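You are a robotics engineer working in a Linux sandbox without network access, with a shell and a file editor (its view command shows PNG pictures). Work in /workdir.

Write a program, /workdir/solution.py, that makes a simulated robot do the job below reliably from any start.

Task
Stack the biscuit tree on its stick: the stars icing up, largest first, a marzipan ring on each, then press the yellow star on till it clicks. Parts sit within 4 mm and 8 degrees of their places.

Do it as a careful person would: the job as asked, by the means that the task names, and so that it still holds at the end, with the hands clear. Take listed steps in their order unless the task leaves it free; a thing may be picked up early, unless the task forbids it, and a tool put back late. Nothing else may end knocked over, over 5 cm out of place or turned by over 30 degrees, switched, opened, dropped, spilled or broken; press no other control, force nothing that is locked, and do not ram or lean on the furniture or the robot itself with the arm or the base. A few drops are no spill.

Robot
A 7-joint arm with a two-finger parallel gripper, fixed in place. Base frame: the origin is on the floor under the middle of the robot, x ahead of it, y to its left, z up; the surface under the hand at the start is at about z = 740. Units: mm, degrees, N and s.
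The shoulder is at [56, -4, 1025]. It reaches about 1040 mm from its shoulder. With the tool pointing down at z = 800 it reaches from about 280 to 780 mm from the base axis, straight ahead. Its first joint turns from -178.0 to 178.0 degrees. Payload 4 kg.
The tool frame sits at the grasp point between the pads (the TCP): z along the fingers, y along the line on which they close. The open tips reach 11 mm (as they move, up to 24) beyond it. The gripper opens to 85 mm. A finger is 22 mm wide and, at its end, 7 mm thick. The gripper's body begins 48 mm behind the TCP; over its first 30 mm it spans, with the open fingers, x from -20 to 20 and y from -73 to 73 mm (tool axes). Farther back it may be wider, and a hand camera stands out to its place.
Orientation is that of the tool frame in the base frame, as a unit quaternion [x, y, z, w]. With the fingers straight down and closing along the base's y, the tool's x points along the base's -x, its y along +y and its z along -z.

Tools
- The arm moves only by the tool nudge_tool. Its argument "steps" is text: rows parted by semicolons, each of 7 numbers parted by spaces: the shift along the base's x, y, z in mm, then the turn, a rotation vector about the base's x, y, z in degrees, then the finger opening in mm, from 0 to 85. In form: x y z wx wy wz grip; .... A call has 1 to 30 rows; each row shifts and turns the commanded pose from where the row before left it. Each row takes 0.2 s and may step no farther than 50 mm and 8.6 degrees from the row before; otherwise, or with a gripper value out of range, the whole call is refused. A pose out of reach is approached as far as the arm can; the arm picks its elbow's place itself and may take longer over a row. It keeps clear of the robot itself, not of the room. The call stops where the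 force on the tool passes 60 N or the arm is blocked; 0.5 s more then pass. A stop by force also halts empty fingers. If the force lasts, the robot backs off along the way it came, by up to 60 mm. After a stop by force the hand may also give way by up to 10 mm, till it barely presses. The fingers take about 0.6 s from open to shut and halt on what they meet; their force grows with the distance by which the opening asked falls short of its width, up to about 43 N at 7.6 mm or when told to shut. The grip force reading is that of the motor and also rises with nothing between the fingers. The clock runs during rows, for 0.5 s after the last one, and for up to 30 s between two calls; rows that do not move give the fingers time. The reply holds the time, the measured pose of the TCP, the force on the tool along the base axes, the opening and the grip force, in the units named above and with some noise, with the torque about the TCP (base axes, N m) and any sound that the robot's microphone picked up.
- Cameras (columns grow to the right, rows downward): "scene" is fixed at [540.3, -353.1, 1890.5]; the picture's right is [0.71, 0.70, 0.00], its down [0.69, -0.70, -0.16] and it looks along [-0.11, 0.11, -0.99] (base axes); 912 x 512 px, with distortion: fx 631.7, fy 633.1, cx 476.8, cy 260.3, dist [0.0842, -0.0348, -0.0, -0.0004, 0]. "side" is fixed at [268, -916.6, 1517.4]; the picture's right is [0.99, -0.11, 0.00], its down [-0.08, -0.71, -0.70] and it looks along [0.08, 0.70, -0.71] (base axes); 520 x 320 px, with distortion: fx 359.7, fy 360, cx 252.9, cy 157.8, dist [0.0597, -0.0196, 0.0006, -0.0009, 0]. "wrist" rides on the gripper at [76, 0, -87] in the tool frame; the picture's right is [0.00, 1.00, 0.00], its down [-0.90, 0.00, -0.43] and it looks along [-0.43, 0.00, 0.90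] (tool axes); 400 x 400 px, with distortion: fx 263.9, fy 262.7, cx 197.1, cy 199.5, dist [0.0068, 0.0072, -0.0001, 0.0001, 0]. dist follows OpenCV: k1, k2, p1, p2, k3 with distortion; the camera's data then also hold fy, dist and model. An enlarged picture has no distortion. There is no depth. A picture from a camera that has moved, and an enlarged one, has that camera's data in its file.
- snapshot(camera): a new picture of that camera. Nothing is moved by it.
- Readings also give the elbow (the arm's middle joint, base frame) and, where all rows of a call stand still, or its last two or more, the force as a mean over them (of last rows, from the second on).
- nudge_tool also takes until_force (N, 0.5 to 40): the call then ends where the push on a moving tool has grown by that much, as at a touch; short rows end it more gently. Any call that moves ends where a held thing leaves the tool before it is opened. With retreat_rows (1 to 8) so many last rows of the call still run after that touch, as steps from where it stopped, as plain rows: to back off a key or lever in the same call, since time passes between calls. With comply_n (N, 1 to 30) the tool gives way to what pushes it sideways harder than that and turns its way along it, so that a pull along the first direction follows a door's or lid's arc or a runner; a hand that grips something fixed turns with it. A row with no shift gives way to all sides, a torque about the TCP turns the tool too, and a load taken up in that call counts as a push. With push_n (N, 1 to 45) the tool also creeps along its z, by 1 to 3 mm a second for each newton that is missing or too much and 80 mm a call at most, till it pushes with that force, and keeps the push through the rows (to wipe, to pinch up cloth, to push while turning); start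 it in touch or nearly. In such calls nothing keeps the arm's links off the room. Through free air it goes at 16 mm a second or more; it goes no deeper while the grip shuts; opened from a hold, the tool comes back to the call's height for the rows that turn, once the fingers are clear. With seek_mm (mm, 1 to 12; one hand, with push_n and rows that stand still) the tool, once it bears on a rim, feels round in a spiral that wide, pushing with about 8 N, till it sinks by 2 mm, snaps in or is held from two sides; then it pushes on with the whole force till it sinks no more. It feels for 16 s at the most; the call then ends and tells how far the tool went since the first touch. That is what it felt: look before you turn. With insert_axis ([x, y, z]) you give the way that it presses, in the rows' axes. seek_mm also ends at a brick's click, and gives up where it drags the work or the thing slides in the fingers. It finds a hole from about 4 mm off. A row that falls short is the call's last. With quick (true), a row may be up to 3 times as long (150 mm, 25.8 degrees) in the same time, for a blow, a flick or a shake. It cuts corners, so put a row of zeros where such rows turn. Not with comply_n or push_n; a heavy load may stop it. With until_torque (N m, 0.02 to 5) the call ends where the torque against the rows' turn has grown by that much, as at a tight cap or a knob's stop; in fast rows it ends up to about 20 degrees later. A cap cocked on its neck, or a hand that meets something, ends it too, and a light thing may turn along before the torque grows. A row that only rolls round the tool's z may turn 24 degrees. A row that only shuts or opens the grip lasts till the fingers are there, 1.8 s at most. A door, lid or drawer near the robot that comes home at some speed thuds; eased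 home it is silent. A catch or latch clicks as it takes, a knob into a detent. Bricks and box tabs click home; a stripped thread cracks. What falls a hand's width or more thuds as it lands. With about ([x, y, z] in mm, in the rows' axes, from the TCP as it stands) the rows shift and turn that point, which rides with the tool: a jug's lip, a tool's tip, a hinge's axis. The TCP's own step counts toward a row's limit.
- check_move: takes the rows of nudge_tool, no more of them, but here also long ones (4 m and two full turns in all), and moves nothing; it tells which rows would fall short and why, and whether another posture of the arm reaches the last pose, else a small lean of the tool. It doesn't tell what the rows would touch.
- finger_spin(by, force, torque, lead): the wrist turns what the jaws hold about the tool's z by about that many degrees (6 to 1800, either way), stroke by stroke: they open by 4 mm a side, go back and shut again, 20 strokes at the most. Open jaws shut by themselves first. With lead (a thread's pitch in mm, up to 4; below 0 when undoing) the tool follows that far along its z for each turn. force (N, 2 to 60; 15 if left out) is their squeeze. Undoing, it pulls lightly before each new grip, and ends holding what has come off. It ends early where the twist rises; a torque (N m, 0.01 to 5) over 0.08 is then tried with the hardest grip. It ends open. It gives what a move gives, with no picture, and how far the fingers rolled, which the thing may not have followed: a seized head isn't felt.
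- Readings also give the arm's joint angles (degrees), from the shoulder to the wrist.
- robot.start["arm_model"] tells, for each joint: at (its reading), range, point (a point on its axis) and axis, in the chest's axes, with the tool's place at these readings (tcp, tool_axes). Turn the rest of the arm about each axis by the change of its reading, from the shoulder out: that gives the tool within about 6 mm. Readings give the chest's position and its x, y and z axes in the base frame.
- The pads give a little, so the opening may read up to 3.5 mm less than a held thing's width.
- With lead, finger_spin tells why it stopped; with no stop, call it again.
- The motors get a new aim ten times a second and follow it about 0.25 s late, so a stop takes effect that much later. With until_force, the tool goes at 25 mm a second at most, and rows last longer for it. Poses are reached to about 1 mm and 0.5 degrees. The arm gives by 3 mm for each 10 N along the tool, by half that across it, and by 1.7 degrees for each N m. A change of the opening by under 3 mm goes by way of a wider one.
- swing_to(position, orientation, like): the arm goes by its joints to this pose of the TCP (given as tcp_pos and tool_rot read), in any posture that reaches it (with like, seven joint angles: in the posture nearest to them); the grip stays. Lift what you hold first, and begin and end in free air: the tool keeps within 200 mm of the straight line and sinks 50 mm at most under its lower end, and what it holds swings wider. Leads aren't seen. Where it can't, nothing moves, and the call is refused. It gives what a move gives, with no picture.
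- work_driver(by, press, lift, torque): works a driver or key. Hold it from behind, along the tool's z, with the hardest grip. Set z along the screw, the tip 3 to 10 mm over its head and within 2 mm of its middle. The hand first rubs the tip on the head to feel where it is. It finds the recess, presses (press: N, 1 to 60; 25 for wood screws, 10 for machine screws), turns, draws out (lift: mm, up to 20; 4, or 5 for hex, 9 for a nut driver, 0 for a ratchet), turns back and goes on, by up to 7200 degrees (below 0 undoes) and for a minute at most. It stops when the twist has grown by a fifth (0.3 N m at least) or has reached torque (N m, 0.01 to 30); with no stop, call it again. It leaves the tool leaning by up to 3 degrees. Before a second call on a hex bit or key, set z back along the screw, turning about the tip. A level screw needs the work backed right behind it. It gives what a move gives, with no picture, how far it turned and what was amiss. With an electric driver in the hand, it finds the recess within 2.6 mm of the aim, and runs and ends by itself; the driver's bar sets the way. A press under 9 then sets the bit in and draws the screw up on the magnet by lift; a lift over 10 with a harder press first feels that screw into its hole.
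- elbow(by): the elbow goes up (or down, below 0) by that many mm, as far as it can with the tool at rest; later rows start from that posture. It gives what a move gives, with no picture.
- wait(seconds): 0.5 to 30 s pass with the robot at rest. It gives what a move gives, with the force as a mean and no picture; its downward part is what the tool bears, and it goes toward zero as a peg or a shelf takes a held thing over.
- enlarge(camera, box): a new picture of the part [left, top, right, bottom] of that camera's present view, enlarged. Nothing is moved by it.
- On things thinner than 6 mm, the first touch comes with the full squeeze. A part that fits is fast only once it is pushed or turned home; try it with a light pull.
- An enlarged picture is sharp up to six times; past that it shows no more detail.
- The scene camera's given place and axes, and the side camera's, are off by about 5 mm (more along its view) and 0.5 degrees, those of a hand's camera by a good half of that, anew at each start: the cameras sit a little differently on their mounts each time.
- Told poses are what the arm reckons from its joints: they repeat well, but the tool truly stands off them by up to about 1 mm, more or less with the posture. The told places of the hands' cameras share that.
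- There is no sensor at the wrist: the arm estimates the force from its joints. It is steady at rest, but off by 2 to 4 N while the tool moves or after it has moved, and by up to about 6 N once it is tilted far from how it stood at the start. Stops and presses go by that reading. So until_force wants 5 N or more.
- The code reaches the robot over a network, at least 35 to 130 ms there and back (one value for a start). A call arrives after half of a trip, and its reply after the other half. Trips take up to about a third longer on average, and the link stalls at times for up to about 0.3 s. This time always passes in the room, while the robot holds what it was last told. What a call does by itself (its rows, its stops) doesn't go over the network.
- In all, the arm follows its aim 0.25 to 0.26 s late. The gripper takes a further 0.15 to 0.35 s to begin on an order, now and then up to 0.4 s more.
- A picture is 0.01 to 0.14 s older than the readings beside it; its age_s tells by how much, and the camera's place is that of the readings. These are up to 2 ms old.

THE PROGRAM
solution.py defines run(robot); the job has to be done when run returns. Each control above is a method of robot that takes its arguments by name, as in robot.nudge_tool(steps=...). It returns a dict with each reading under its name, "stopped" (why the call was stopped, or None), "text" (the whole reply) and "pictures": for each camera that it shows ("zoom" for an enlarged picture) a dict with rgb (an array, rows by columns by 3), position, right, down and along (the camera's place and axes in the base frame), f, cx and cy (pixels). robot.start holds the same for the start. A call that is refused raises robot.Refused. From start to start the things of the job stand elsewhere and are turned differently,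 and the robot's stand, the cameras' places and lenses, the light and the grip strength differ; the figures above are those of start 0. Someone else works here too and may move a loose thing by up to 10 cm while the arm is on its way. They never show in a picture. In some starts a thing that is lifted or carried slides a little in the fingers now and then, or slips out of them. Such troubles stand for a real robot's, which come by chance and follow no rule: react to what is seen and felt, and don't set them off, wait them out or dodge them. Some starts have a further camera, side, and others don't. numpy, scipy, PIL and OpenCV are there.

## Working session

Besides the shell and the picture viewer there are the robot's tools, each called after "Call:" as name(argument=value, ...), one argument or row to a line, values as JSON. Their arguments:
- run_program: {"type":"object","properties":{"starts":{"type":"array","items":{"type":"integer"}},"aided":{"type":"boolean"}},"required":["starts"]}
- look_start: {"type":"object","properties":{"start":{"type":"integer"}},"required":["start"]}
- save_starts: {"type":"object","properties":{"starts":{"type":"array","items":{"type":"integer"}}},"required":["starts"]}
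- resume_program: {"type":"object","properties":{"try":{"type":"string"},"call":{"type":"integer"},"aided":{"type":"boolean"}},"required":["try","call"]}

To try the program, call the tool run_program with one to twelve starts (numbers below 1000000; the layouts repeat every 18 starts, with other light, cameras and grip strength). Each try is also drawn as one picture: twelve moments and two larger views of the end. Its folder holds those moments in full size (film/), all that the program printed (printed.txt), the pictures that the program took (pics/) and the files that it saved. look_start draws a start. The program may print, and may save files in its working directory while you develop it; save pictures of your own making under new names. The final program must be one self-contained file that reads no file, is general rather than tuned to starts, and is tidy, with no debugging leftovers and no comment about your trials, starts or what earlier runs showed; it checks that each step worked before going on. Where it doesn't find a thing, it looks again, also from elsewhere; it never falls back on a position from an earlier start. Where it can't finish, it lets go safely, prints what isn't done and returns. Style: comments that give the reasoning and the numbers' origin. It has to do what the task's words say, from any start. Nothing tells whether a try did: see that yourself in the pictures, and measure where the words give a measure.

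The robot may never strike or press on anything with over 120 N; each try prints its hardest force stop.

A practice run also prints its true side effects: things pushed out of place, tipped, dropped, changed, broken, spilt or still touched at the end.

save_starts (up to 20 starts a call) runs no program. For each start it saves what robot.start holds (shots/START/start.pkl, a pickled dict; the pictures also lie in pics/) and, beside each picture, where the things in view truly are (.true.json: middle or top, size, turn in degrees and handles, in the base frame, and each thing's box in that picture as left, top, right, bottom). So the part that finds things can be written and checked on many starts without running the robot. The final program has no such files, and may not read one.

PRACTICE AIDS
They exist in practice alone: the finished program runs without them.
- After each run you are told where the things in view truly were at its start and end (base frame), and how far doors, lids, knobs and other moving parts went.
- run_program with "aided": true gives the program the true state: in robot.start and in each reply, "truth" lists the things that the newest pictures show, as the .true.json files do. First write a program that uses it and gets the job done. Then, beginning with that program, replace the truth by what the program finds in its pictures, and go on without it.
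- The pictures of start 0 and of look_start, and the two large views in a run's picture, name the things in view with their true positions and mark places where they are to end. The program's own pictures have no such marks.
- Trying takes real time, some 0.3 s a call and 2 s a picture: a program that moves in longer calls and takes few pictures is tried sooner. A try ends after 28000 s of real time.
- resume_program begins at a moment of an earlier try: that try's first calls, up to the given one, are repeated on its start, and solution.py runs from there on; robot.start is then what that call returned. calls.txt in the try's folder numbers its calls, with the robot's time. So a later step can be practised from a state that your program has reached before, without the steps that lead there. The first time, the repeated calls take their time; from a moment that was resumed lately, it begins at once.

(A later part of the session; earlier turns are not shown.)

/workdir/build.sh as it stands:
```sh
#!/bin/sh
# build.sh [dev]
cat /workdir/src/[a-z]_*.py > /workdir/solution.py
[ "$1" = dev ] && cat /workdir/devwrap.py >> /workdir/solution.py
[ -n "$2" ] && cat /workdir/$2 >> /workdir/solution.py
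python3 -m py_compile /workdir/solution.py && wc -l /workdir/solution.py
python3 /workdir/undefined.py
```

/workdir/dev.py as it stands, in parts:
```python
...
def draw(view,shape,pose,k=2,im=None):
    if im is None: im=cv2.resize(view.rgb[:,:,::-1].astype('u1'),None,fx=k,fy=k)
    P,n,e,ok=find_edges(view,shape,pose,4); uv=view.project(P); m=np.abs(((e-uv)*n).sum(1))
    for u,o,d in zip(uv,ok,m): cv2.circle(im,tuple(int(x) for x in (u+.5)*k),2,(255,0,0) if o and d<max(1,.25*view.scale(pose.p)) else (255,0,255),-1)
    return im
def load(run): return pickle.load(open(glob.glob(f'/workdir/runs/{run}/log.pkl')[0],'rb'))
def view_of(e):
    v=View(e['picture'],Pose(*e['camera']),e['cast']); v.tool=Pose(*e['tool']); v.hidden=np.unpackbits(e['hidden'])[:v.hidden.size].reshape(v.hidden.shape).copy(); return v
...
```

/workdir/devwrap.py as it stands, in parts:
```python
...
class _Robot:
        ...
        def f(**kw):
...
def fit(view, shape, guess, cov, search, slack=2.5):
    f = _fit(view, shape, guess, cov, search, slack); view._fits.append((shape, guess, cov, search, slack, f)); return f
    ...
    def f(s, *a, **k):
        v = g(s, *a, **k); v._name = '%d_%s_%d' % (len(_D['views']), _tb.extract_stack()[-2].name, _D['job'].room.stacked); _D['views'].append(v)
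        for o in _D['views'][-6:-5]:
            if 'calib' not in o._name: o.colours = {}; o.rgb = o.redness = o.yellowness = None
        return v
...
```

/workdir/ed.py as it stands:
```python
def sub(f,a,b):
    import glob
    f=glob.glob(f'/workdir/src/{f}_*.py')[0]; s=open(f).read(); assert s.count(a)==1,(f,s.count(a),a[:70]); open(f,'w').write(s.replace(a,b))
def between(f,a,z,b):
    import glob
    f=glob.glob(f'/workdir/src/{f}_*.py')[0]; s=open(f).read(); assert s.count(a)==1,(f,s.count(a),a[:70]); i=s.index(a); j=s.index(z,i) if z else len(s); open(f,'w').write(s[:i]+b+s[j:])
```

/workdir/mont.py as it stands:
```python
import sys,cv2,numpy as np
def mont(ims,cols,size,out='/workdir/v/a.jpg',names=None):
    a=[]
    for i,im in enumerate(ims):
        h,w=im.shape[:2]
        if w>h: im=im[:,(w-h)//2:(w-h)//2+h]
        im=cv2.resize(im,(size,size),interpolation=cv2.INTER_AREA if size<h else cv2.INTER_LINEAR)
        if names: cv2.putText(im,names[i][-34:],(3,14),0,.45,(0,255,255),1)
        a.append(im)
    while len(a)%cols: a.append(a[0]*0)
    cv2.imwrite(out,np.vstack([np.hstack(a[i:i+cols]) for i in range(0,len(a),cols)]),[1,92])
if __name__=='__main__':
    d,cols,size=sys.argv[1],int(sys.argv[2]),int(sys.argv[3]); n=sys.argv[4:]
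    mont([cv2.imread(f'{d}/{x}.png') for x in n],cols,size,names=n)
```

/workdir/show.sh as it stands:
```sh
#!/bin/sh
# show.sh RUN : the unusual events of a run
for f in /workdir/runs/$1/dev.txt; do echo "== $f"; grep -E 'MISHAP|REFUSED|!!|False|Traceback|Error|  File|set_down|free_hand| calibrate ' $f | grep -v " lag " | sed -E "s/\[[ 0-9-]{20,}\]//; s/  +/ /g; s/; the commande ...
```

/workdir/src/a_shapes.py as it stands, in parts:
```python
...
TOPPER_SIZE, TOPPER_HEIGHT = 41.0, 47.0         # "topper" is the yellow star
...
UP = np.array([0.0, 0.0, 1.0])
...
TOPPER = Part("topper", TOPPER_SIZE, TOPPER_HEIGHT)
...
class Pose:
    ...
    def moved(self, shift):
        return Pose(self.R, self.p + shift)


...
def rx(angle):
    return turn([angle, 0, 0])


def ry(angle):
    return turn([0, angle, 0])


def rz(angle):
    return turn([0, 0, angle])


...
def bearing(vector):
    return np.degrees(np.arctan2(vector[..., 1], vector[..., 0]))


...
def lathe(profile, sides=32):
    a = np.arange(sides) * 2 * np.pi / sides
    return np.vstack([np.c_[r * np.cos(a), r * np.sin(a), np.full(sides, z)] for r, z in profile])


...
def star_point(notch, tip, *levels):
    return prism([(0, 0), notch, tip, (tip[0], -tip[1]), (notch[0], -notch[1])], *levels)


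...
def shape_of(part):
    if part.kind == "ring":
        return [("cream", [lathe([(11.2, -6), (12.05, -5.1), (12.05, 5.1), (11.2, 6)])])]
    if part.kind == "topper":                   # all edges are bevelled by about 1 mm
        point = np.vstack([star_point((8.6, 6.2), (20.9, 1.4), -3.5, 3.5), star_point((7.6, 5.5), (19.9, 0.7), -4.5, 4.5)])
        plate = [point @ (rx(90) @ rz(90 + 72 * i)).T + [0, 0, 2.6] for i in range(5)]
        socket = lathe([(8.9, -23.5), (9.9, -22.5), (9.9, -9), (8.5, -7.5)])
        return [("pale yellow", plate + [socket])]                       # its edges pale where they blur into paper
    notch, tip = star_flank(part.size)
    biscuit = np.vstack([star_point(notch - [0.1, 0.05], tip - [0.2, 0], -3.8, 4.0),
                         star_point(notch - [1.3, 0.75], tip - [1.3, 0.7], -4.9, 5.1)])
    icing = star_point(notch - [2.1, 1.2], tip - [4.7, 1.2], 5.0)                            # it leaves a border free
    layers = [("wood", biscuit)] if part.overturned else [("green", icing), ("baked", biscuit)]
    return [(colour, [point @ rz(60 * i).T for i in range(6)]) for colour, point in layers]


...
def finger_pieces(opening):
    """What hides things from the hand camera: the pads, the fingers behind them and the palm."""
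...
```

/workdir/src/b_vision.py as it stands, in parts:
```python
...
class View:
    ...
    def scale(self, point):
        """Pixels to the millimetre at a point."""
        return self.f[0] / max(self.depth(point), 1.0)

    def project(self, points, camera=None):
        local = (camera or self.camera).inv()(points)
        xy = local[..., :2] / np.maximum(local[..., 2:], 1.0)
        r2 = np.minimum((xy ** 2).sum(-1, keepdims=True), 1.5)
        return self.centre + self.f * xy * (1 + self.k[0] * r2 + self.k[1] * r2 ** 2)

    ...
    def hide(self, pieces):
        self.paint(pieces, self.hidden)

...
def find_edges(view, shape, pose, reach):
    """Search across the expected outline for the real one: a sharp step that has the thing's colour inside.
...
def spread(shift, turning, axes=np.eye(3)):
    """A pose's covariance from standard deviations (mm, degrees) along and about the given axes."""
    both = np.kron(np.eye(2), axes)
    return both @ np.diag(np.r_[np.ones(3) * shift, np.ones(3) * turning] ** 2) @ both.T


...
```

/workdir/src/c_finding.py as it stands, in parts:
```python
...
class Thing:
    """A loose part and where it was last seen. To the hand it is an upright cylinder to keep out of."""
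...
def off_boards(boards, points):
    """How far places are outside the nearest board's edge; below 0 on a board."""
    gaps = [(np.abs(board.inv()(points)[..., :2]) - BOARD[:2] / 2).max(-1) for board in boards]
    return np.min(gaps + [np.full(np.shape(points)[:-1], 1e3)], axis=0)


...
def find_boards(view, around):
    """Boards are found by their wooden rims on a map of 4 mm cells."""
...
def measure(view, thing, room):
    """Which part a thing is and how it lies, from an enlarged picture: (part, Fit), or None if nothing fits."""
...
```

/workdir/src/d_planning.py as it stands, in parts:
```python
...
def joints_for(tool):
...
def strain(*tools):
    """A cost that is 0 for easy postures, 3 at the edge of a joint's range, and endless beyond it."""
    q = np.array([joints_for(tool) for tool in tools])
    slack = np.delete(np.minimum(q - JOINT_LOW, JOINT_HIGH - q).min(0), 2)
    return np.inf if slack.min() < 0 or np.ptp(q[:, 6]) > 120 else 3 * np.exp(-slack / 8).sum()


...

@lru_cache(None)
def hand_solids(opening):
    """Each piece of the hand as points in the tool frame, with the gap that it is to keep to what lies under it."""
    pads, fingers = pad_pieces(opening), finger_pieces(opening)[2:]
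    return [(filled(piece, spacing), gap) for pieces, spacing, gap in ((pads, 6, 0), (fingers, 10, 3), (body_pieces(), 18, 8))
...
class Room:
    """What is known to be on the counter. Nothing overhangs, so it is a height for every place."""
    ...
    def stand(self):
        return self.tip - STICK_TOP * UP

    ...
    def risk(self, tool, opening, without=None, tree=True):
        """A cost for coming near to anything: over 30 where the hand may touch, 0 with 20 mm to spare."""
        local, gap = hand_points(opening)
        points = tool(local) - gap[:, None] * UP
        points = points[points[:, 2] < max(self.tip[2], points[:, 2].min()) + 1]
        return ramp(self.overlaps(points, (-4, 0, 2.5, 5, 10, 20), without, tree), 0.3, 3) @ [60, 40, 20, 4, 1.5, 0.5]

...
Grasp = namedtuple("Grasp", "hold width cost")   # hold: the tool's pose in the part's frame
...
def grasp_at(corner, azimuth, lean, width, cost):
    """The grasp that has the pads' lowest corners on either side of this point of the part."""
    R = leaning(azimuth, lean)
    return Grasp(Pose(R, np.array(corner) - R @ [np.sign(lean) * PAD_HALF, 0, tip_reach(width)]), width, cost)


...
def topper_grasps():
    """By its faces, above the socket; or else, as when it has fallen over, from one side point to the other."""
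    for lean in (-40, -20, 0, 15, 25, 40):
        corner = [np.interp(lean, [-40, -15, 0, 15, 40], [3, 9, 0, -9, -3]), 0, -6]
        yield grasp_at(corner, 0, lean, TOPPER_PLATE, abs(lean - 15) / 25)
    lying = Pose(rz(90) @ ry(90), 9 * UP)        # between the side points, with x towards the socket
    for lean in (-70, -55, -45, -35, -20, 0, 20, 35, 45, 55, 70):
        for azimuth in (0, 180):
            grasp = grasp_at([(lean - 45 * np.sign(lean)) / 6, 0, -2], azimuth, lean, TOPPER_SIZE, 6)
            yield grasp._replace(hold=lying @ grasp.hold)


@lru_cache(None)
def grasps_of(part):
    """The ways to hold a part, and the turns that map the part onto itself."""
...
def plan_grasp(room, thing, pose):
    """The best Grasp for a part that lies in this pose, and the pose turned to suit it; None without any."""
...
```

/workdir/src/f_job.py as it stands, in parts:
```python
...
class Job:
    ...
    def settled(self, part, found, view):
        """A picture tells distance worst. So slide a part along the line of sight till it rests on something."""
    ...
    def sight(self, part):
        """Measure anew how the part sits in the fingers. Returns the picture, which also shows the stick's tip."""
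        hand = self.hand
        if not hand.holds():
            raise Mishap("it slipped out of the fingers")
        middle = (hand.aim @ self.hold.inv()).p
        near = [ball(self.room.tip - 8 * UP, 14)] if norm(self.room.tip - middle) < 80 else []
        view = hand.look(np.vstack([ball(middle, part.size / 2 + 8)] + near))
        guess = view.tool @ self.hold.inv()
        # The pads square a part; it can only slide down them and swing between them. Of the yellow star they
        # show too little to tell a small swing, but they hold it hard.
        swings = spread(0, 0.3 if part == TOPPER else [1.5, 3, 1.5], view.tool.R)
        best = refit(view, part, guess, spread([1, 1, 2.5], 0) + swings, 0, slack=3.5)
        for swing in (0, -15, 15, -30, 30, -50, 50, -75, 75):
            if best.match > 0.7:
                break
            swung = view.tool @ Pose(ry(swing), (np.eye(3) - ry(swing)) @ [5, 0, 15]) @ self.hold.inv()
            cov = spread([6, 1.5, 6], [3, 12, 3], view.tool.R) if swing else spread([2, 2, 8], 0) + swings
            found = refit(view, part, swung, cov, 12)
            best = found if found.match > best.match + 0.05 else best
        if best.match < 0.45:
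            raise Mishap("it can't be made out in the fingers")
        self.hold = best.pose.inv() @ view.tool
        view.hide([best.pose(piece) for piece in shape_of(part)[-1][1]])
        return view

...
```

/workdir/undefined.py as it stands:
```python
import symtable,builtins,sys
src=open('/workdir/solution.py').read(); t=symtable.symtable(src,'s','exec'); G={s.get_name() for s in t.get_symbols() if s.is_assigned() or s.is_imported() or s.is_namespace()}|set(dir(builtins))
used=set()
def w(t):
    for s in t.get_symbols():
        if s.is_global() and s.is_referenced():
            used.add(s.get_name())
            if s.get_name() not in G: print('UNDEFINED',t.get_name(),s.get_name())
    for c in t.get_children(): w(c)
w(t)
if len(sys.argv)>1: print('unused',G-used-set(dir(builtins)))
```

```bash
cd /workdir && python3 dev.py 025_start0 4 330 23 25 26 27; cat > t25.py <<'E'
from dev import *
for run,tip,p in (('025_start13',[441,270,928.],[409,424,748.]),('025_start9',[589,-152,928.],[507,-370,766.])):
    L=load(run); room=Room(); room.tip=np.array(tip); room.boards=find_boards(view_of(L[16]),room.stand()); room.stacked=14
    v=view_of(L[22]); t=Thing(TOPPER,np.array(p),805,1); part,f=measure(v,t,room); j=Job.__new__(Job); j.room=room; pose,cov=j.settled(part,f,v)
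    r=plan_grasp(room,t,pose); print(run,off_boards(room.boards,pose.p),bearing(pose.R[:,2])-bearing(pose.p),r and r[0].cost)
    for g in grasps_of(TOPPER)[0][6:]:
        for s in grasps_of(TOPPER)[1]:
            tool=pose@Pose(s)@g.hold
            if tool.R[2,2]<-.55 and not r: print(joints_for(tool).round(),'%.0f'%strain(tool,tool.moved(110*UP)),'%.0f'%room.risk(tool,52,t))
E
python3 t25.py
```

```text
025_start13 20.340744567561586 133.66273399900456 None
[ 38.  84.   0.  22. -26. 113. 137.] inf 126
[ 40.  73.   0.  41. -19.  97. 140.] 2 126
[  80.   58.    0.  104.   82.   55. -151.] 0 126
[ 43.  65.   0.  54. -14.  83. 139.] 0 126
[  75.   53.    0.  102.   74.   46. -138.] 0 126
[ 49.  56.   0.  70.  -5.  65. 132.] 0 126
[  67.   49.    0.   97.   51.   39. -108.] 0 126
[ 58.  50.   0.  86.  15.  45. 110.] 0 126
[ 58.  50.   0.  86.  15.  45. -70.] 0 126
[68. 49.  0. 97. 51. 39. 70.] 0 126
[ 49.  56.   0.  72.  -5.  64. -48.] 0 126
[ 76.  53.   0. 102.  73.  47.  42.] 0 126
[ 44.  65.   0.  55. -14.  83. -41.] 0 126
[ 80.  58.   0. 104.  82.  55.  29.] 0 126
[ 40.  73.   0.  41. -19.  97. -40.] 2 126
[ 38.  85.   0.  20. -26. 114. -43.] inf 126
025_start9 -23.199136702437613 -7.97249709083394 8.178669556379232
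```

View /workdir/v/a.jpg

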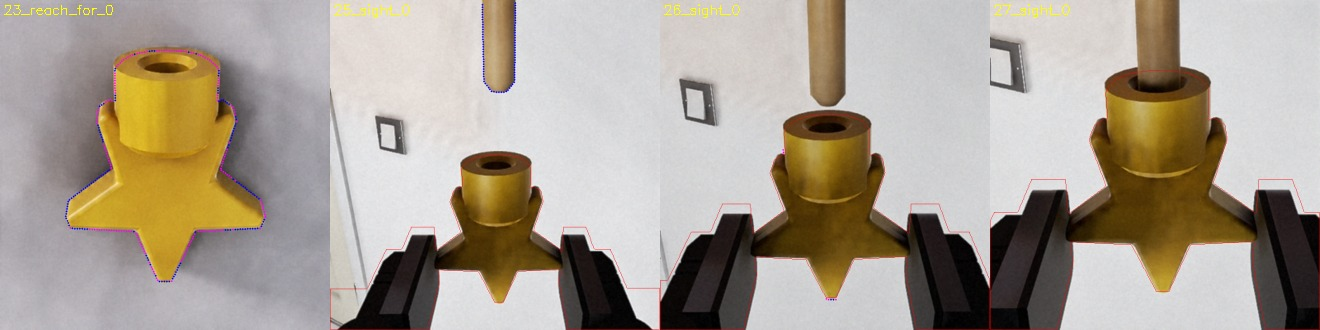

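```bash
cd /workdir && cat > t26.py <<'E'
from dev import *
import dev
D=[]
for run,names in (('025_start0',('23_','25_','22_')),('020_start9',('128_','122_')),('025_start13',('22_','19_')),('025_start9',('19_',)),('016_start6',('203_',)),('016_start8',('183_',)),('016_start1',('177_',))):
    for e in load(run):
        if e['name'].startswith(names):
            v=view_of(e); f=max([f for f in e['fits'] if 'yellow' in f[0][0][0]],key=lambda x:x[-1]); t=[t for t in e['truth'] if t['name'][:2]=='su'][0]
            if 'sight' in e['name']: v.hidden[:]=0; v.hide([v.tool(p) for p in finger_pieces(40.4)])
            D.append([v,Pose(f[5][0],t['centre']),e['name']])
def shape(x):
    nr,tr,tw,b,zc,sr,sb,st,h,fb=x
    n=np.array([.809,.588])
    point=np.vstack([star_point(n*nr,(tr,tw),-h+b,h-b),star_point(n*(nr-1.2*b),(tr-b,max(.1,tw-.7*b)),-h,h)])
    return [('pale yellow',[point@(rx(90)@rz(90+72*i)).T+[0,0,zc] for i in range(5)]+[lathe([(sr-fb,sb),(sr,sb+fb),(sr,st-1.5),(sr-1.4,st)])])]
def ev(x,upd=False):
    sh=shape(x); M=[];C=0
    for d in D:
        v,g,_=d; r=fit(v,sh,g,spread(.7,2),0,1.5); P,n,e,ok=find_edges(v,sh,r.pose,7); m=np.abs(((e-v.project(P))*n).sum(1))/v.scale(g.p)
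        C+=np.where(ok,np.minimum(m,.6),.6).mean(); M.append(r.match)
        if upd: d[1]=Pose(r.pose.R,g.p)
    return C/len(D),np.round(M,2)
x=np.array([10.6,20.9,1.4,1,2.6,9.9,-23.5,-7.5,4.5,1.]); c,M=ev(x,1); print(c,M)
for step in (.4,.3,.2):
    for i in range(10):
        for s in (step,-step):
            while True:
                y=x.copy(); y[i]+=s; k,m=ev(y)
                if k<c-2e-4 and y[9]>=0: x,c,M=y,k,m
                else: break
    ev(x,1); c,M=ev(x); print(x,c,M,flush=True)
mont([draw(v,shape(x),fit(v,shape(x),g,spread(.7,2),0,1.5).pose) for v,g,_ in D[:6]],3,440)
E
timeout 570 python3 t26.py
```

```text
0.23895678756420732 [0.78 0.69 0.54 0.76 0.65 0.92 0.82 0.78 0.94 0.89 0.97]
[  9.8  20.5   1.4   0.6   3.    9.9 -23.5  -6.7   4.5   1. ] 0.17122199191416776 [0.81 0.79 0.54 0.82 0.7  0.95 0.84 0.83 0.88 0.91 0.95]
[  9.8  20.5   1.4   0.9   3.    9.9 -23.2  -6.7   4.5   0.7] 0.16899819401566185 [0.82 0.79 0.55 0.79 0.67 0.95 0.85 0.78 0.92 0.9  0.95]
[ 10.   20.5   1.4   0.9   3.    9.9 -23.2  -6.7   4.5   0.7] 0.1590555468466723 [0.84 0.79 0.52 0.82 0.72 0.96 0.87 0.81 0.88 0.9  0.95]
```

View /workdir/v/a.jpg

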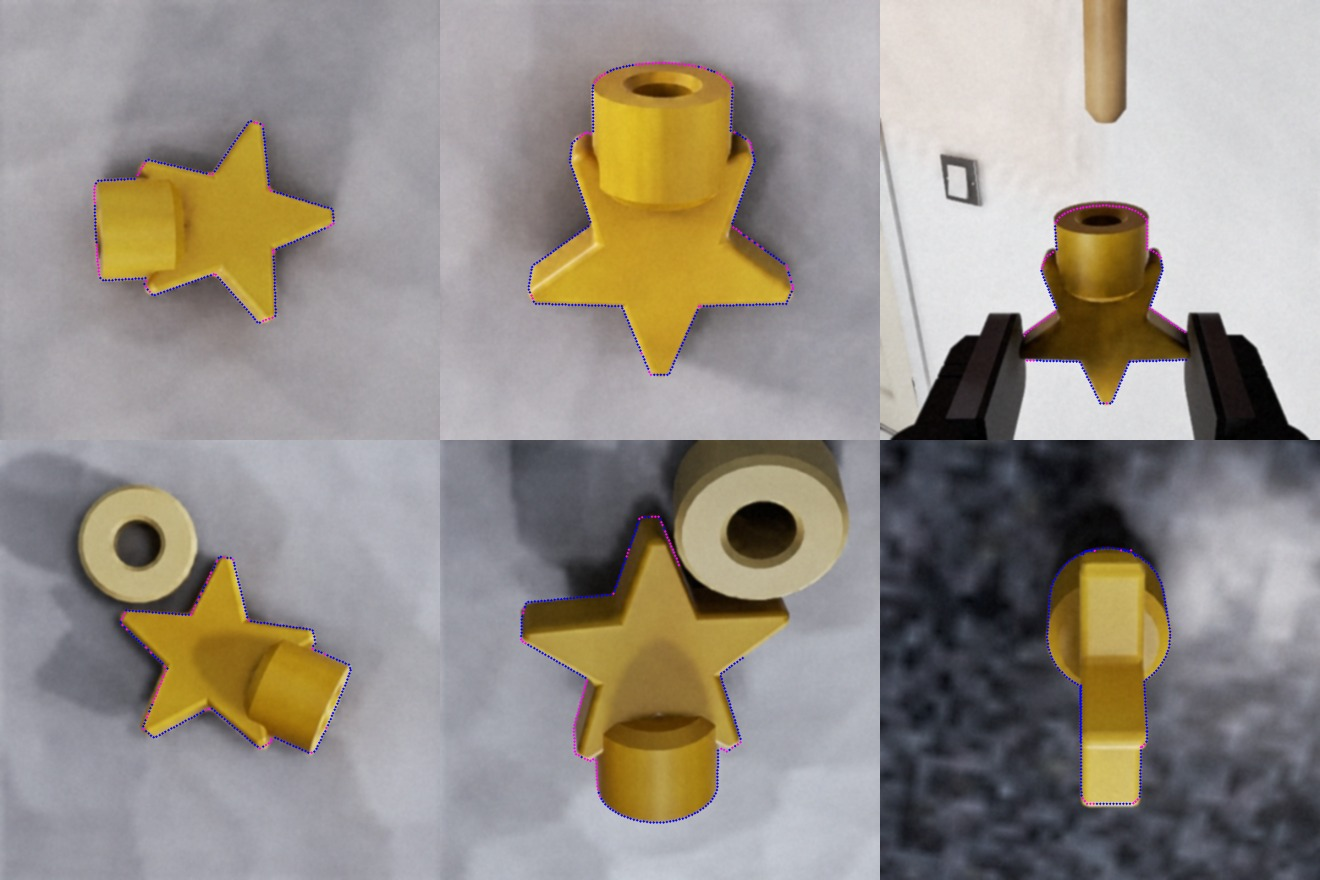

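```bash
cd /workdir && python3 - <<'E'
from ed import *
sub('a','star_point((8.6, 6.2), (20.9, 1.4), -3.5, 3.5), star_point((7.6, 5.5), (19.9, 0.7), -4.5, 4.5)','star_point((8.1, 5.9), (20.5, 1.4), -3.6, 3.6), star_point((7.2, 5.2), (19.6, 0.8), -4.5, 4.5)')
sub('a','+ [0, 0, 2.6] for','+ [0, 0, 3] for')
sub('a','[(8.9, -23.5), (9.9, -22.5), (9.9, -9), (8.5, -7.5)]','[(9.2, -23.3), (9.9, -22.6), (9.9, -8.2), (8.5, -6.7)]')
sub('f','found.match > best.match + 0.05','found.match > best.match + 0.1')
between('d','    lying = Pose(rz(90) @ ry(90), 9 * UP)','\n\n@lru_cache(None)\ndef grasps_of','''    for lean in (-70, -55, -45, -35, -20, 0, 20, 35, 45, 55, 70):
        for azimuth in (0, 90, 180, 270):
            level, width = (0, TOPPER_HEIGHT) if azimuth % 180 else (9.3, TOPPER_SIZE)
            grasp = grasp_at([(lean - 45 * np.sign(lean)) / 6, 0, -2], azimuth, lean, width, 6)
            hold = Pose(rz(90) @ ry(90), level * UP) @ grasp.hold
            yield Grasp(hold, width, grasp.cost + 3 * hold.R[2, 2])
''')
sub('d','as when it has fallen over, from one side point to the other.','as when it has fallen over, from side to side or end to end.')
E
python3 t25.py | grep 025; cp -r src src_025; ./build.sh dev
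```

```text
025_start13 20.551550271575735 133.6415060543358 None
025_start9 -23.487114542185623 -8.081435999950443 7.955726818076237
1789 /workdir/solution.py
```

Call:
run_program(
  starts=[0,7,10,11,14,16],
  aided=true,
)

```text
start 0: the program ran to its end; ended at 722 s after 531 calls; force stops 0; side effects: none; picture: runs/026_start0/film.png
truly, at the start (base frame, mm): tree stand middle [581.0, -171.0, 834.0], turned -133.0 degrees; star biscuit middle [693.0, 188.0, 759.0], turned 152.0 degrees; marzipan ring middle [579.0, 142.0, 746.0], turned -81.0 degrees; star biscuit middle [238.0, -354.0, 755.0], turned 146.0 degrees; marzipan ring middle [563.0, -264.0, 746.0], turned -74.0 degrees; star biscuit middle [595.0, -459.0, 745.0], turned 164.0 degrees; marzipan ring middle [861.0, 36.0, 746.0], turned 78.0 degrees; star biscuit middle [685.0, -55.0, 763.0], turned 11.0 degrees; marzipan ring middle [341.0, -267.0, 764.0], turned -77.0 degrees; star biscuit middle [462.0, -515.0, 745.0], turned -29.0 degrees; marzipan ring middle [474.0, -102.0, 746.0], turned -86.0 degrees; star biscuit middle [858.0, -54.0, 761.0], turned -135.0 degrees; marzipan ring middle [373.0, -211.0, 764.0], turned -168.0 degrees; star biscuit middle [757.0, -199.0, 745.0], turned -79.0 degrees; marzipan ring middle [323.0, -125.0, 746.0], turned -148.0 degrees; sugar star middle [650.0, -266.0, 763.0], turned 59.0 degrees
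truly, at the end (base frame, mm): tree stand middle [581.0, -171.0, 834.0], turned -133.0 degrees; star biscuit middle [581.0, -170.0, 765.0], turned 150.0 degrees; marzipan ring middle [582.0, -171.0, 885.0], turned 75.0 degrees; star biscuit middle [582.0, -172.0, 787.0], turned 164.0 degrees; marzipan ring middle [581.0, -171.0, 776.0], turned 110.0 degrees; star biscuit middle [581.0, -172.0, 809.0], turned 134.0 degrees; marzipan ring middle [581.0, -171.0, 907.0], turned -65.0 degrees; star biscuit middle [581.0, -171.0, 830.0], turned -14.0 degrees; marzipan ring middle [581.0, -171.0, 841.0], turned 111.0 degrees; star biscuit middle [581.0, -171.0, 852.0], turned -32.0 degrees; marzipan ring middle [580.0, -171.0, 819.0], turned -80.0 degrees; star biscuit middle [581.0, -172.0, 874.0], turned -92.0 degrees; marzipan ring middle [581.0, -171.0, 798.0], turned 8.0 degrees; star biscuit middle [581.0, -171.0, 896.0], turned -120.0 degrees; marzipan ring middle [581.0, -171.0, 863.0], turned -12.0 degrees; sugar star middle [581.0, -171.0, 939.0], turned -105.0 degrees
stacked 15 real 578 cpu 39

start 7: the program ran to its end; ended at 921 s after 617 calls; force stops 0; side effects: none; picture: runs/026_start7/film.png
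truly, at the start (base frame, mm): tree stand middle [562.0, -200.0, 834.0], turned -146.0 degrees; star biscuit middle [818.0, -99.0, 758.0], turned -87.0 degrees; marzipan ring middle [455.0, -148.0, 746.0], turned -150.0 degrees; star biscuit middle [361.0, -329.0, 763.0], turned 138.0 degrees; marzipan ring middle [452.0, -21.0, 746.0], turned 77.0 degrees; star biscuit middle [519.0, -417.0, 757.0], turned -120.0 degrees; marzipan ring middle [528.0, -71.0, 746.0], turned 122.0 degrees; star biscuit middle [736.0, 110.0, 761.0], turned -44.0 degrees; marzipan ring middle [373.0, -503.0, 764.0], turned 4.0 degrees; star biscuit middle [232.0, -448.0, 745.0], turned -16.0 degrees; marzipan ring middle [366.0, -176.0, 751.0], turned 133.0 degrees; star biscuit middle [679.0, 192.0, 745.0], turned -32.0 degrees; marzipan ring middle [436.0, -279.0, 764.0], turned -158.0 degrees; star biscuit middle [721.0, -252.0, 745.0], turned -156.0 degrees; marzipan ring middle [394.0, -142.0, 746.0], turned 41.0 degrees; sugar star middle [174.0, -290.0, 763.0], turned 63.0 degrees
truly, at the end (base frame, mm): tree stand middle [562.0, -200.0, 834.0], turned -146.0 degrees; star biscuit middle [563.0, -199.0, 765.0], turned -137.0 degrees; marzipan ring middle [563.0, -200.0, 819.0], turned -145.0 degrees; star biscuit middle [562.0, -200.0, 787.0], turned 136.0 degrees; marzipan ring middle [563.0, -200.0, 863.0], turned 58.0 degrees; star biscuit middle [563.0, -200.0, 809.0], turned -43.0 degrees; marzipan ring middle [562.0, -200.0, 798.0], turned 117.0 degrees; star biscuit middle [562.0, -200.0, 830.0], turned -31.0 degrees; marzipan ring middle [562.0, -200.0, 885.0], turned -147.0 degrees; star biscuit middle [562.0, -201.0, 852.0], turned 30.0 degrees; marzipan ring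 middle [562.0, -200.0, 907.0], turned 42.0 degrees; star biscuit middle [562.0, -200.0, 874.0], turned 180.0 degrees; marzipan ring middle [563.0, -200.0, 776.0], turned 29.0 degrees; star biscuit middle [563.0, -199.0, 896.0], turned 180.0 degrees; marzipan ring middle [562.0, -200.0, 841.0], turned 65.0 degrees; sugar star middle [562.0, -200.0, 939.0], turned 30.0 degrees
stacked 15 real 725 cpu 52

start 10: the program ran to its end; ended at 909 s after 631 calls; force stops 0; side effects: none; picture: runs/026_start10/film.png
truly, at the start (base frame, mm): tree stand middle [362.0, -481.0, 834.0], turned 86.0 degrees; star biscuit middle [548.0, -608.0, 763.0], turned -164.0 degrees; marzipan ring middle [735.0, -515.0, 746.0], turned -71.0 degrees; star biscuit middle [114.0, -481.0, 763.0], turned -157.0 degrees; marzipan ring middle [390.0, -599.0, 746.0], turned 14.0 degrees; star biscuit middle [260.0, -685.0, 745.0], turned -90.0 degrees; marzipan ring middle [474.0, -375.0, 746.0], turned -55.0 degrees; star biscuit middle [610.0, -469.0, 763.0], turned 169.0 degrees; marzipan ring middle [430.0, -657.0, 746.0], turned -55.0 degrees; star biscuit middle [-9.0, -534.0, 745.0], turned -105.0 degrees; marzipan ring middle [471.0, -519.0, 746.0], turned 94.0 degrees; star biscuit middle [717.0, -612.0, 759.0], turned -161.0 degrees; marzipan ring middle [291.0, -337.0, 746.0], turned 24.0 degrees; star biscuit middle [688.0, -326.0, 745.0], turned 83.0 degrees; marzipan ring middle [119.0, -662.0, 746.0], turned 175.0 degrees; sugar star middle [30.0, -430.0, 763.0], turned 89.0 degrees
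truly, at the end (base frame, mm): tree stand middle [362.0, -481.0, 834.0], turned 86.0 degrees; star biscuit middle [362.0, -480.0, 765.0], turned 149.0 degrees; star biscuit middle [363.0, -482.0, 787.0], turned -119.0 degrees; marzipan ring middle [363.0, -481.0, 776.0], turned -135.0 degrees; star biscuit middle [362.0, -481.0, 809.0], turned -75.0 degrees; marzipan ring middle [362.0, -481.0, 907.0], turned -58.0 degrees; star biscuit middle [362.0, -480.0, 830.0], turned 137.0 degrees; marzipan ring middle [362.0, -482.0, 819.0], turned 43.0 degrees; star biscuit middle [362.0, -481.0, 852.0], turned 135.0 degrees; marzipan ring middle [363.0, -481.0, 885.0], turned 108.0 degrees; star biscuit middle [362.0, -481.0, 874.0], turned 75.0 degrees; marzipan ring middle [362.0, -480.0, 798.0], turned -163.0 degrees; star biscuit middle [362.0, -481.0, 896.0], turned 75.0 degrees; marzipan ring middle [361.0, -481.0, 863.0], turned 136.0 degrees; sugar star middle [362.0, -481.0, 939.0], turned -180.0 degrees; right biscuit board middle [160.0, -495.0, 749.0], turned 180.0 degrees
stacked 15 real 695 cpu 53

start 11: the program ran to its end; ended at 1540 s after 895 calls; force stops 0; side effects: none; picture: runs/026_start11/film.png
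truly, at the start (base frame, mm): tree stand middle [579.0, -183.0, 834.0], turned -132.0 degrees; star biscuit middle [488.0, -40.0, 745.0], turned -50.0 degrees; marzipan ring middle [685.0, 37.0, 764.0], turned 123.0 degrees; star biscuit middle [213.0, -394.0, 755.0], turned 135.0 degrees; marzipan ring middle [987.0, -5.0, 746.0], turned -11.0 degrees; star biscuit middle [504.0, -399.0, 763.0], turned 141.0 degrees; marzipan ring middle [379.0, -88.0, 746.0], turned 64.0 degrees; star biscuit middle [870.0, -53.0, 763.0], turned -44.0 degrees; marzipan ring middle [290.0, -220.0, 764.0], turned -139.0 degrees; star biscuit middle [303.0, -468.0, 759.0], turned 124.0 degrees; marzipan ring middle [419.0, -487.0, 746.0], turned -82.0 degrees; star biscuit middle [773.0, 138.0, 755.0], turned -103.0 degrees; marzipan ring middle [368.0, -201.0, 764.0], turned -81.0 degrees; star biscuit middle [441.0, -150.0, 745.0], turned -57.0 degrees; marzipan ring middle [182.0, -267.0, 746.0], turned -67.0 degrees; sugar star middle [361.0, -416.0, 781.0], turned -79.0 degrees
truly, at the end (base frame, mm): tree stand middle [579.0, -183.0, 834.0], turned -132.0 degrees; star biscuit middle [579.0, -184.0, 765.0], turned 59.0 degrees; marzipan ring middle [580.0, -184.0, 776.0], turned 76.0 degrees; star biscuit middle [580.0, -184.0, 787.0], turned 149.0 degrees; marzipan ring middle [579.0, -183.0, 863.0], turned -115.0 degrees; star biscuit middle [579.0, -183.0, 809.0], turned 167.0 degrees; marzipan ring middle [579.0, -184.0, 819.0], turned -160.0 degrees; star biscuit middle [579.0, -183.0, 830.0], turned -106.0 degrees; marzipan ring middle [579.0, -184.0, 841.0], turned 23.0 degrees; star biscuit middle [580.0, -183.0, 852.0], turned -15.0 degrees; marzipan ring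 middle [579.0, -183.0, 907.0], turned -84.0 degrees; star biscuit middle [580.0, -184.0, 874.0], turned 105.0 degrees; marzipan ring middle [580.0, -183.0, 798.0], turned 90.0 degrees; star biscuit middle [579.0, -184.0, 896.0], turned 90.0 degrees; marzipan ring middle [579.0, -183.0, 885.0], turned 41.0 degrees; sugar star middle [359.0, -417.0, 781.0], turned -79.0 degrees
stacked 14 real 1142 cpu 219

start 14: the program ran to its end; ended at 800 s after 558 calls; force stops 0; side effects: none; picture: runs/026_start14/film.png
truly, at the start (base frame, mm): tree stand middle [569.0, -273.0, 834.0], turned -137.0 degrees; star biscuit middle [756.0, -364.0, 745.0], turned 36.0 degrees; marzipan ring middle [721.0, 133.0, 746.0], turned 13.0 degrees; star biscuit middle [340.0, -498.0, 763.0], turned 75.0 degrees; marzipan ring middle [749.0, 98.0, 746.0], turned 116.0 degrees; star biscuit middle [608.0, -497.0, 755.0], turned -57.0 degrees; marzipan ring middle [646.0, -47.0, 764.0], turned -18.0 degrees; star biscuit middle [815.0, -65.0, 763.0], turned -158.0 degrees; marzipan ring middle [288.0, -317.0, 746.0], turned -6.0 degrees; star biscuit middle [414.0, -595.0, 763.0], turned 62.0 degrees; marzipan ring middle [455.0, -223.0, 746.0], turned 52.0 degrees; star biscuit middle [540.0, -86.0, 745.0], turned 126.0 degrees; marzipan ring middle [315.0, -195.0, 746.0], turned 93.0 degrees; star biscuit middle [943.0, -156.0, 745.0], turned -158.0 degrees; marzipan ring middle [192.0, -424.0, 746.0], turned 24.0 degrees; sugar star middle [458.0, -318.0, 781.0], turned 98.0 degrees
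truly, at the end (base frame, mm): tree stand middle [569.0, -273.0, 834.0], turned -137.0 degrees; star biscuit middle [568.0, -273.0, 765.0], turned -1.0 degrees; marzipan ring middle [569.0, -273.0, 885.0], turned -71.0 degrees; star biscuit middle [569.0, -273.0, 787.0], turned 118.0 degrees; marzipan ring middle [569.0, -273.0, 907.0], turned -93.0 degrees; star biscuit middle [569.0, -274.0, 809.0], turned 1.0 degrees; marzipan ring middle [569.0, -273.0, 776.0], turned -59.0 degrees; star biscuit middle [569.0, -273.0, 830.0], turned -167.0 degrees; marzipan ring middle [569.0, -273.0, 819.0], turned 85.0 degrees; star biscuit middle [569.0, -273.0, 852.0], turned -16.0 degrees; marzipan ring middle [570.0, -273.0, 798.0], turned 26.0 degrees; star biscuit middle [569.0, -273.0, 874.0], turned 135.0 degrees; marzipan ring middle [570.0, -273.0, 841.0], turned -118.0 degrees; star biscuit middle [569.0, -274.0, 896.0], turned 105.0 degrees; marzipan ring middle [569.0, -273.0, 863.0], turned 59.0 degrees; sugar star middle [569.0, -273.0, 939.0], turned -150.0 degrees
stacked 15 real 633 cpu 46

start 16: the program ran to its end; ended at 773 s after 575 calls; force stops 0; side effects: none; picture: runs/026_start16/film.png
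truly, at the start (base frame, mm): tree stand middle [576.0, -322.0, 834.0], turned -135.0 degrees; star biscuit middle [723.0, -164.0, 763.0], turned 50.0 degrees; marzipan ring middle [530.0, -199.0, 751.0], turned 103.0 degrees; star biscuit middle [435.0, -474.0, 763.0], turned 55.0 degrees; marzipan ring middle [663.0, -113.0, 764.0], turned -17.0 degrees; star biscuit middle [592.0, -514.0, 755.0], turned -114.0 degrees; marzipan ring middle [544.0, -41.0, 746.0], turned -155.0 degrees; star biscuit middle [817.0, -31.0, 745.0], turned -134.0 degrees; marzipan ring middle [525.0, -437.0, 764.0], turned 83.0 degrees; star biscuit middle [314.0, -607.0, 745.0], turned -34.0 degrees; marzipan ring middle [526.0, -586.0, 746.0], turned 74.0 degrees; star biscuit middle [885.0, -251.0, 745.0], turned -74.0 degrees; marzipan ring middle [328.0, -512.0, 764.0], turned 9.0 degrees; star biscuit middle [440.0, -208.0, 745.0], turned -53.0 degrees; marzipan ring middle [491.0, -262.0, 746.0], turned -71.0 degrees; sugar star middle [246.0, -525.0, 763.0], turned 177.0 degrees
truly, at the end (base frame, mm): tree stand middle [576.0, -322.0, 834.0], turned -135.0 degrees; star biscuit middle [577.0, -323.0, 765.0], turned -2.0 degrees; marzipan ring middle [576.0, -323.0, 885.0], turned -135.0 degrees; star biscuit middle [576.0, -321.0, 787.0], turned 62.0 degrees; marzipan ring middle [576.0, -322.0, 819.0], turned -8.0 degrees; star biscuit middle [576.0, -322.0, 809.0], turned -119.0 degrees; marzipan ring middle [576.0, -322.0, 907.0], turned -99.0 degrees; star biscuit middle [576.0, -321.0, 830.0], turned 178.0 degrees; marzipan ring middle [576.0, -322.0, 776.0], turned 85.0 degrees; star biscuit middle [577.0, -322.0, 852.0], turned 0.0 degrees; marzipan ring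 middle [576.0, -321.0, 841.0], turned 92.0 degrees; star biscuit middle [577.0, -321.0, 874.0], turned -105.0 degrees; marzipan ring middle [576.0, -323.0, 863.0], turned 10.0 degrees; star biscuit middle [577.0, -322.0, 896.0], turned -60.0 degrees; marzipan ring middle [576.0, -322.0, 798.0], turned -58.0 degrees; sugar star middle [576.0, -322.0, 939.0], turned 120.0 degrees
stacked 15 real 610 cpu 51
```

```bash
cd /workdir; ./show.sh '026_*' 170 | grep -vE "free_hand False|add False|calibrate" | head -70
```

```text
== /workdir/runs/026_start0/dev.txt
 340 #245 MISHAP sight it slipped out of the fingers | 88_follow_stand_5 red n1 m0.94 p[ 581.7 -171.9 739.9] d[ 0.1 0.1 -0. ] tilt0.0 ERR[ 0.7 -0.9 -0.1] t0
 340 #245 MISHAP over_tip it slipped out of the fingers | 88_follow_stand_5 red n1 m0.94 p[ 581.7 -171.9 739.9] d[ 0.1 0.1 -0. ] tilt0.0 ERR[ 0.7 -0.9 -0.1] t0
 343 #248 free_hand True
 714 #524 . nudge [582.7, -167.7, 959.1] F [1.5, 2.7, 1.2] g 8.8 43.1 !! heard: snap
== /workdir/runs/026_start10/dev.txt
 340 #244 . nudge [425.8, -518.2, 1064.6] F [0.3, 1.1, -0.5] g 22.8 2.1 !! out of reach, approached as far as the arm can: row 1 (row 1: joint 6 at its end (1 is at the s
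 341 #244 MISHAP over_tip a move was cut short (out of reach) | 89_follow_stand_5 red n1 m1.00 p[ 361.8 -480.9 739.6] d[-0.4 0. 0. ] tilt0.0 ERR[-0.2 0.1 -0.4] t0
 341 #245 . nudge [419.2, -522.7, 1060.8] F [-0.6, 1.3, -0.7] g 22.8 1.7 !! out of reach, approached as far as the arm can: row 12 (row 12: joint 6 at its end (1 is at th
 345 #245 MISHAP set_down a move was cut short (out of reach) | 89_follow_stand_5 red n1 m1.00 p[ 361.8 -480.9 739.6] d[-0.4 0. 0. ] tilt0.0 ERR[-0.2 0.1 -0.4] t0
 345 #246 . nudge [417.4, -524.5, 1061.1] F [-0.4, 1.0, -1.1] g 22.8 1.8 !! out of reach, approached as far as the arm can: row 1 (row 1: joint 6 at its end (1 is at the 
 345 #246 MISHAP set_down a move was cut short (out of reach) | 89_follow_stand_5 red n1 m1.00 p[ 361.8 -480.9 739.6] d[-0.4 0. 0. ] tilt0.0 ERR[-0.2 0.1 -0.4] t0
 345 #247 . nudge [414.6, -526.3, 1060.5] F [0.7, -0.1, -0.9] g 22.8 2.2 !! out of reach, approached as far as the arm can: row 1 (row 1: joint 6 at its end (1 is at the 
 346 #247 MISHAP set_down a move was cut short (out of reach) | 89_follow_stand_5 red n1 m1.00 p[ 361.8 -480.9 739.6] d[-0.4 0. 0. ] tilt0.0 ERR[-0.2 0.1 -0.4] t0
 346 #248 . nudge [414.6, -526.3, 1060.4] F [0.4, 0.3, -0.1] g 33.7 0.1 !! heard: thud
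 348 #250 . nudge [414.5, -526.2, 1061.7] F [0.0, 0.7, -0.2] g 33.7 0.0 !! out of reach, approached as far as the arm can: row 1 (row 1: joint 6 at its end (1 is at the s
 349 #250 free_hand True
 353 #253 sees_seated False 91_sees_seated_5 cream n1 m0.00 p[ 362.1 -481. 819.6] d[0. 0. 0.] tilt0.0 ERR[ 0.1 -1. 21.6] t0
 361 #257 sees_seated False 93_sees_seated_5 cream n1 m0.00 p[ 362.1 -481. 819.6] d[0. 0. 0.] tilt0.0 ERR[ 0.1 -1. 21.6] t0
 404 #283 set_down None
 665 #458 MISHAP over_tip it is held so that it can't go down the stick | 154_follow_stand_10 red n1 m0.99 p[ 362.1 -480.9 739.6] d[-0. 0.1 -0. ] tilt0.0 ERR[ 0.1 0.1 -0.
 689 #465 set_down None
 791 #540 MISHAP take the fingers didn't close on it properly | 175_reach_for_12 green n2 m0.75 p[ 687.7 -325.4 744.7] d[ 0.5 0.1 -0.2] tilt0.3 ERR[-0.3 0.6 -0.3] t0
 901 #624 . nudge [366.6, -480.9, 958.3] F [-0.1, 1.3, 5.7] g 8.8 43.6 !! heard: snap
== /workdir/runs/026_start11/dev.txt
 86 #49 MISHAP sight it can't be made out in the fingers | 21_sight_0 green n10 m0.11 p[ 573.3 -159.5 943.8] d[-10.8 -10. 6. ] tilt67.6 ERR[-11.7 1.5 1.8] t61
 86 #49 MISHAP over_tip it can't be made out in the fingers | 21_sight_0 green n10 m0.11 p[ 573.3 -159.5 943.8] d[-10.8 -10. 6. ] tilt67.6 ERR[-11.7 1.5 1.8] t61
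 98 #54 set_down None
 159 #81 set_down None
 214 #104 set_down None
 240 #121 MISHAP over_tip it is held so that it can't go down the stick | 39_follow_stand_0 red n1 m0.81 p[ 578.9 -183.2 739.8] d[ 0. -0. -0.] tilt0.0 ERR[-0.1 -0.2 -0.2]
 259 #128 set_down None
 914 #607 MISHAP take the fingers didn't close on it properly | 196_reach_for_14 pale yellow n2 m0.74 p[ 360.4 -416. 781.4] d[ 0. -0. 0.1] tilt0.2 ERR[-0.6 0. 0.4] t0
 937 #624 MISHAP take the fingers didn't close on it properly | 199_reach_for_14 pale yellow n2 m0.75 p[ 360.4 -415.8 781.4] d[-0.1 0.2 0.1] tilt0.1 ERR[-0.6 0.2 0.4] t0
 972 #642 MISHAP take the fingers didn't close on it properly | 202_reach_for_14 pale yellow n2 m0.78 p[ 360.2 -415.8 781.5] d[-0.2 -0.6 0.2] tilt0.2 ERR[-0.8 0.2 0.5] t0
 1005 #660 MISHAP take the fingers didn't close on it properly | 205_reach_for_14 pale yellow n2 m0.77 p[ 360.1 -415.6 781.3] d[ 0.2 -0.5 0. ] tilt0.2 ERR[-0.9 0.4 0.3] t
 1050 #685 MISHAP take the fingers didn't close on it properly | 213_reach_for_14 pale yellow n2 m0.74 p[ 359.5 -416.1 781.4] d[-0. 0.1 0.1] tilt0.1 ERR[-0.5 -0.1 0.4] t0
 1085 #706 MISHAP take the fingers didn't close on it properly | 218_reach_for_14 pale yellow n2 m0.74 p[ 359.7 -416.2 781.3] d[ 0.4 -0. -0. ] tilt0.2 ERR[-0.3 -0.2 0.3] 
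 1219 #745 MISHAP take the fingers didn't close on it properly | 234_reach_for_14 pale yellow n2 m0.78 p[ 359.5 -416.1 781.5] d[-0.3 -0.7 0.2] tilt0.2 ERR[-0.5 -0.1 0.5] 
 1272 #771 MISHAP take the fingers didn't close on it properly | 241_reach_for_14 pale yellow n2 m0.77 p[ 359.4 -416. 781.4] d[ 0.1 -0.7 0.1] tilt0.2 ERR[-0.6 -0. 0.4] t0
 1443 #835 MISHAP take the fingers didn't close on it properly | 271_reach_for_14 pale yellow n2 m0.78 p[ 359. -416.1 781.4] d[-0.1 -0.6 0.1] tilt0.1 ERR[-1. -0.1 0.4] t0
 1468 #852 MISHAP take the fingers didn't close on it properly | 274_reach_for_14 pale yellow n2 m0.74 p[ 359.4 -416.6 781.3] d[ 0.3 -0.2 0. ] tilt0.2 ERR[-0.6 -0.6 0.3] 
 1502 #870 MISHAP take the fingers didn't close on it properly | 277_reach_for_14 pale yellow n2 m0.77 p[ 359.1 -416.3 781.5] d[-0.2 -0.6 0.2] tilt0.1 ERR[-0.9 -0.3 0.5] 
 1533 #888 MISHAP take the fingers didn't close on it properly | 280_reach_for_14 pale yellow n2 m0.78 p[ 359.2 -416.4 781.3] d[ 0.3 -0.7 0. ] tilt0.2 ERR[-0.8 -0.4 0.3] 
== /workdir/runs/026_start14/dev.txt
 81 #47 . nudge [657.8, -356.1, 899.1] F [-0.8, -1.6, 0.0] g 54.1 0.1 !! stopped in row 9: the held thing left the tool
 83 #47 MISHAP over_tip a move was cut short (stopped in row 9: the held thing left the tool) | 20_follow_stand_0 red n1 m0.56 p[ 568.7 -274.3 739.7] d[-0.5 -0.6 -0. ] ti
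 87 #50 free_hand True
 90 #53 sees_seated False 22_sees_seated_0 green n6 m0.00 p[ 569.2 -273.6 764.7] d[0. 0. 0.] tilt0.0 ERR[-144.8 94.4 19.7] t0
 99 #57 sees_seated False 24_sees_seated_0 green n6 m0.00 p[ 569.2 -273.6 764.7] d[0. 0. 0.] tilt0.0 ERR[-144.8 94.4 19.7] t0
 791 #551 . nudge [574.0, -270.7, 959.7] F [1.1, -0.9, 2.7] g 8.7 44.5 !! heard: snap
== /workdir/runs/026_start16/dev.txt
 415 #328 . nudge [331.4, -579.3, 811.3] F [-0.1, -2.8, -0.4] g 32.6 0.1 !! stopped in row 5: the held thing left the tool
 417 #328 MISHAP take a move was cut short (stopped in row 5: the held thing left the tool) | 118_reach_for_8 green n2 m0.91 p[ 314.1 -606.7 744.4] d[ 0.1 0.7 -0.5] tilt0
 420 #331 free_hand True
 426 #334 sees_seated False 120_sees_seated_8 green n6 m0.09 p[ 577.2 -321.7 851.4] d[ 0.5 0.1 -1.4] tilt6.3 ERR[ 1.2 -0.7 21.4] t0
 436 #338 sees_seated False 122_sees_seated_8 green n6 m0.13 p[ 576.6 -321.8 852.4] d[-0.1 0. -0.4] tilt2.1 ERR[ 0.6 -0.8 22.4] t0
 631 #474 . nudge [510.0, -254.0, 925.1] F [0.7, -2.3, 1.8] g 47.3 0.1 !! heard: thud stopped in row 11: the held thing left the tool
 634 #474 MISHAP over_tip a move was cut short (stopped in row 11: the held thing left the tool) | 164_follow_stand_12 red n1 m0.99 p[ 576.6 -321.7 739.8] d[-0.1 0.1 -0. 
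 637 #477 free_hand True
 639 #480 sees_seated False 166_sees_seated_12 green n6 m0.11 p[ 575.7 -321.6 895.5] d[-1. 0.2 -1.3] tilt3.7 ERR[-0.3 -0.6 21.5] t0
 648 #484 sees_seated False 168_sees_seated_12 green n6 m0.07 p[ 577.3 -321.9 897.1] d[ 0.5 -0.1 0.3] tilt1.2 ERR[ 1.3 -0.9 23.1] t0
 766 #568 . nudge [575.0, -319.5, 962.7] F [-2.1, -2.2, 3.1] g 8.8 34.3 !! heard: snap
== /workdir/runs/026_start7/dev.txt
 92 #50 . nudge [686.4, -113.2, 890.9] F [-0.3, -2.0, 1.1] g 53.2 0.1 !! stopped in row 14: the held thing left the tool
 96 #50 MISHAP over_tip a move was cut short (stopped in row 14: the held thing left the tool) | 22_follow_stand_0 red n1 m0.76 p[ 562.7 -199.1 739.6] d[-0.2 -0.1 -0. ] t
 99 #53 free_hand True
 101 #56 sees_seated False 24_sees_seated_0 green n6 m0.00 p[ 562.9 -199. 764.6] d[0. 0. 0.] tilt0.0 ERR[-118.1 -72. 1.6] t0
 109 #60 sees_seated False 26_sees_seated_0 green n6 m0.00 p[ 562.9 -199. 764.6] d[0. 0. 0.] tilt0.0 ERR[-118.1 -72. 1.6] t0
 429 #295 . nudge [720.5, 95.6, 839.8] F [-0.6, -0.8, -0.7] g 38.0 0.0 !! stopped in row 5: the held thing left the tool
```

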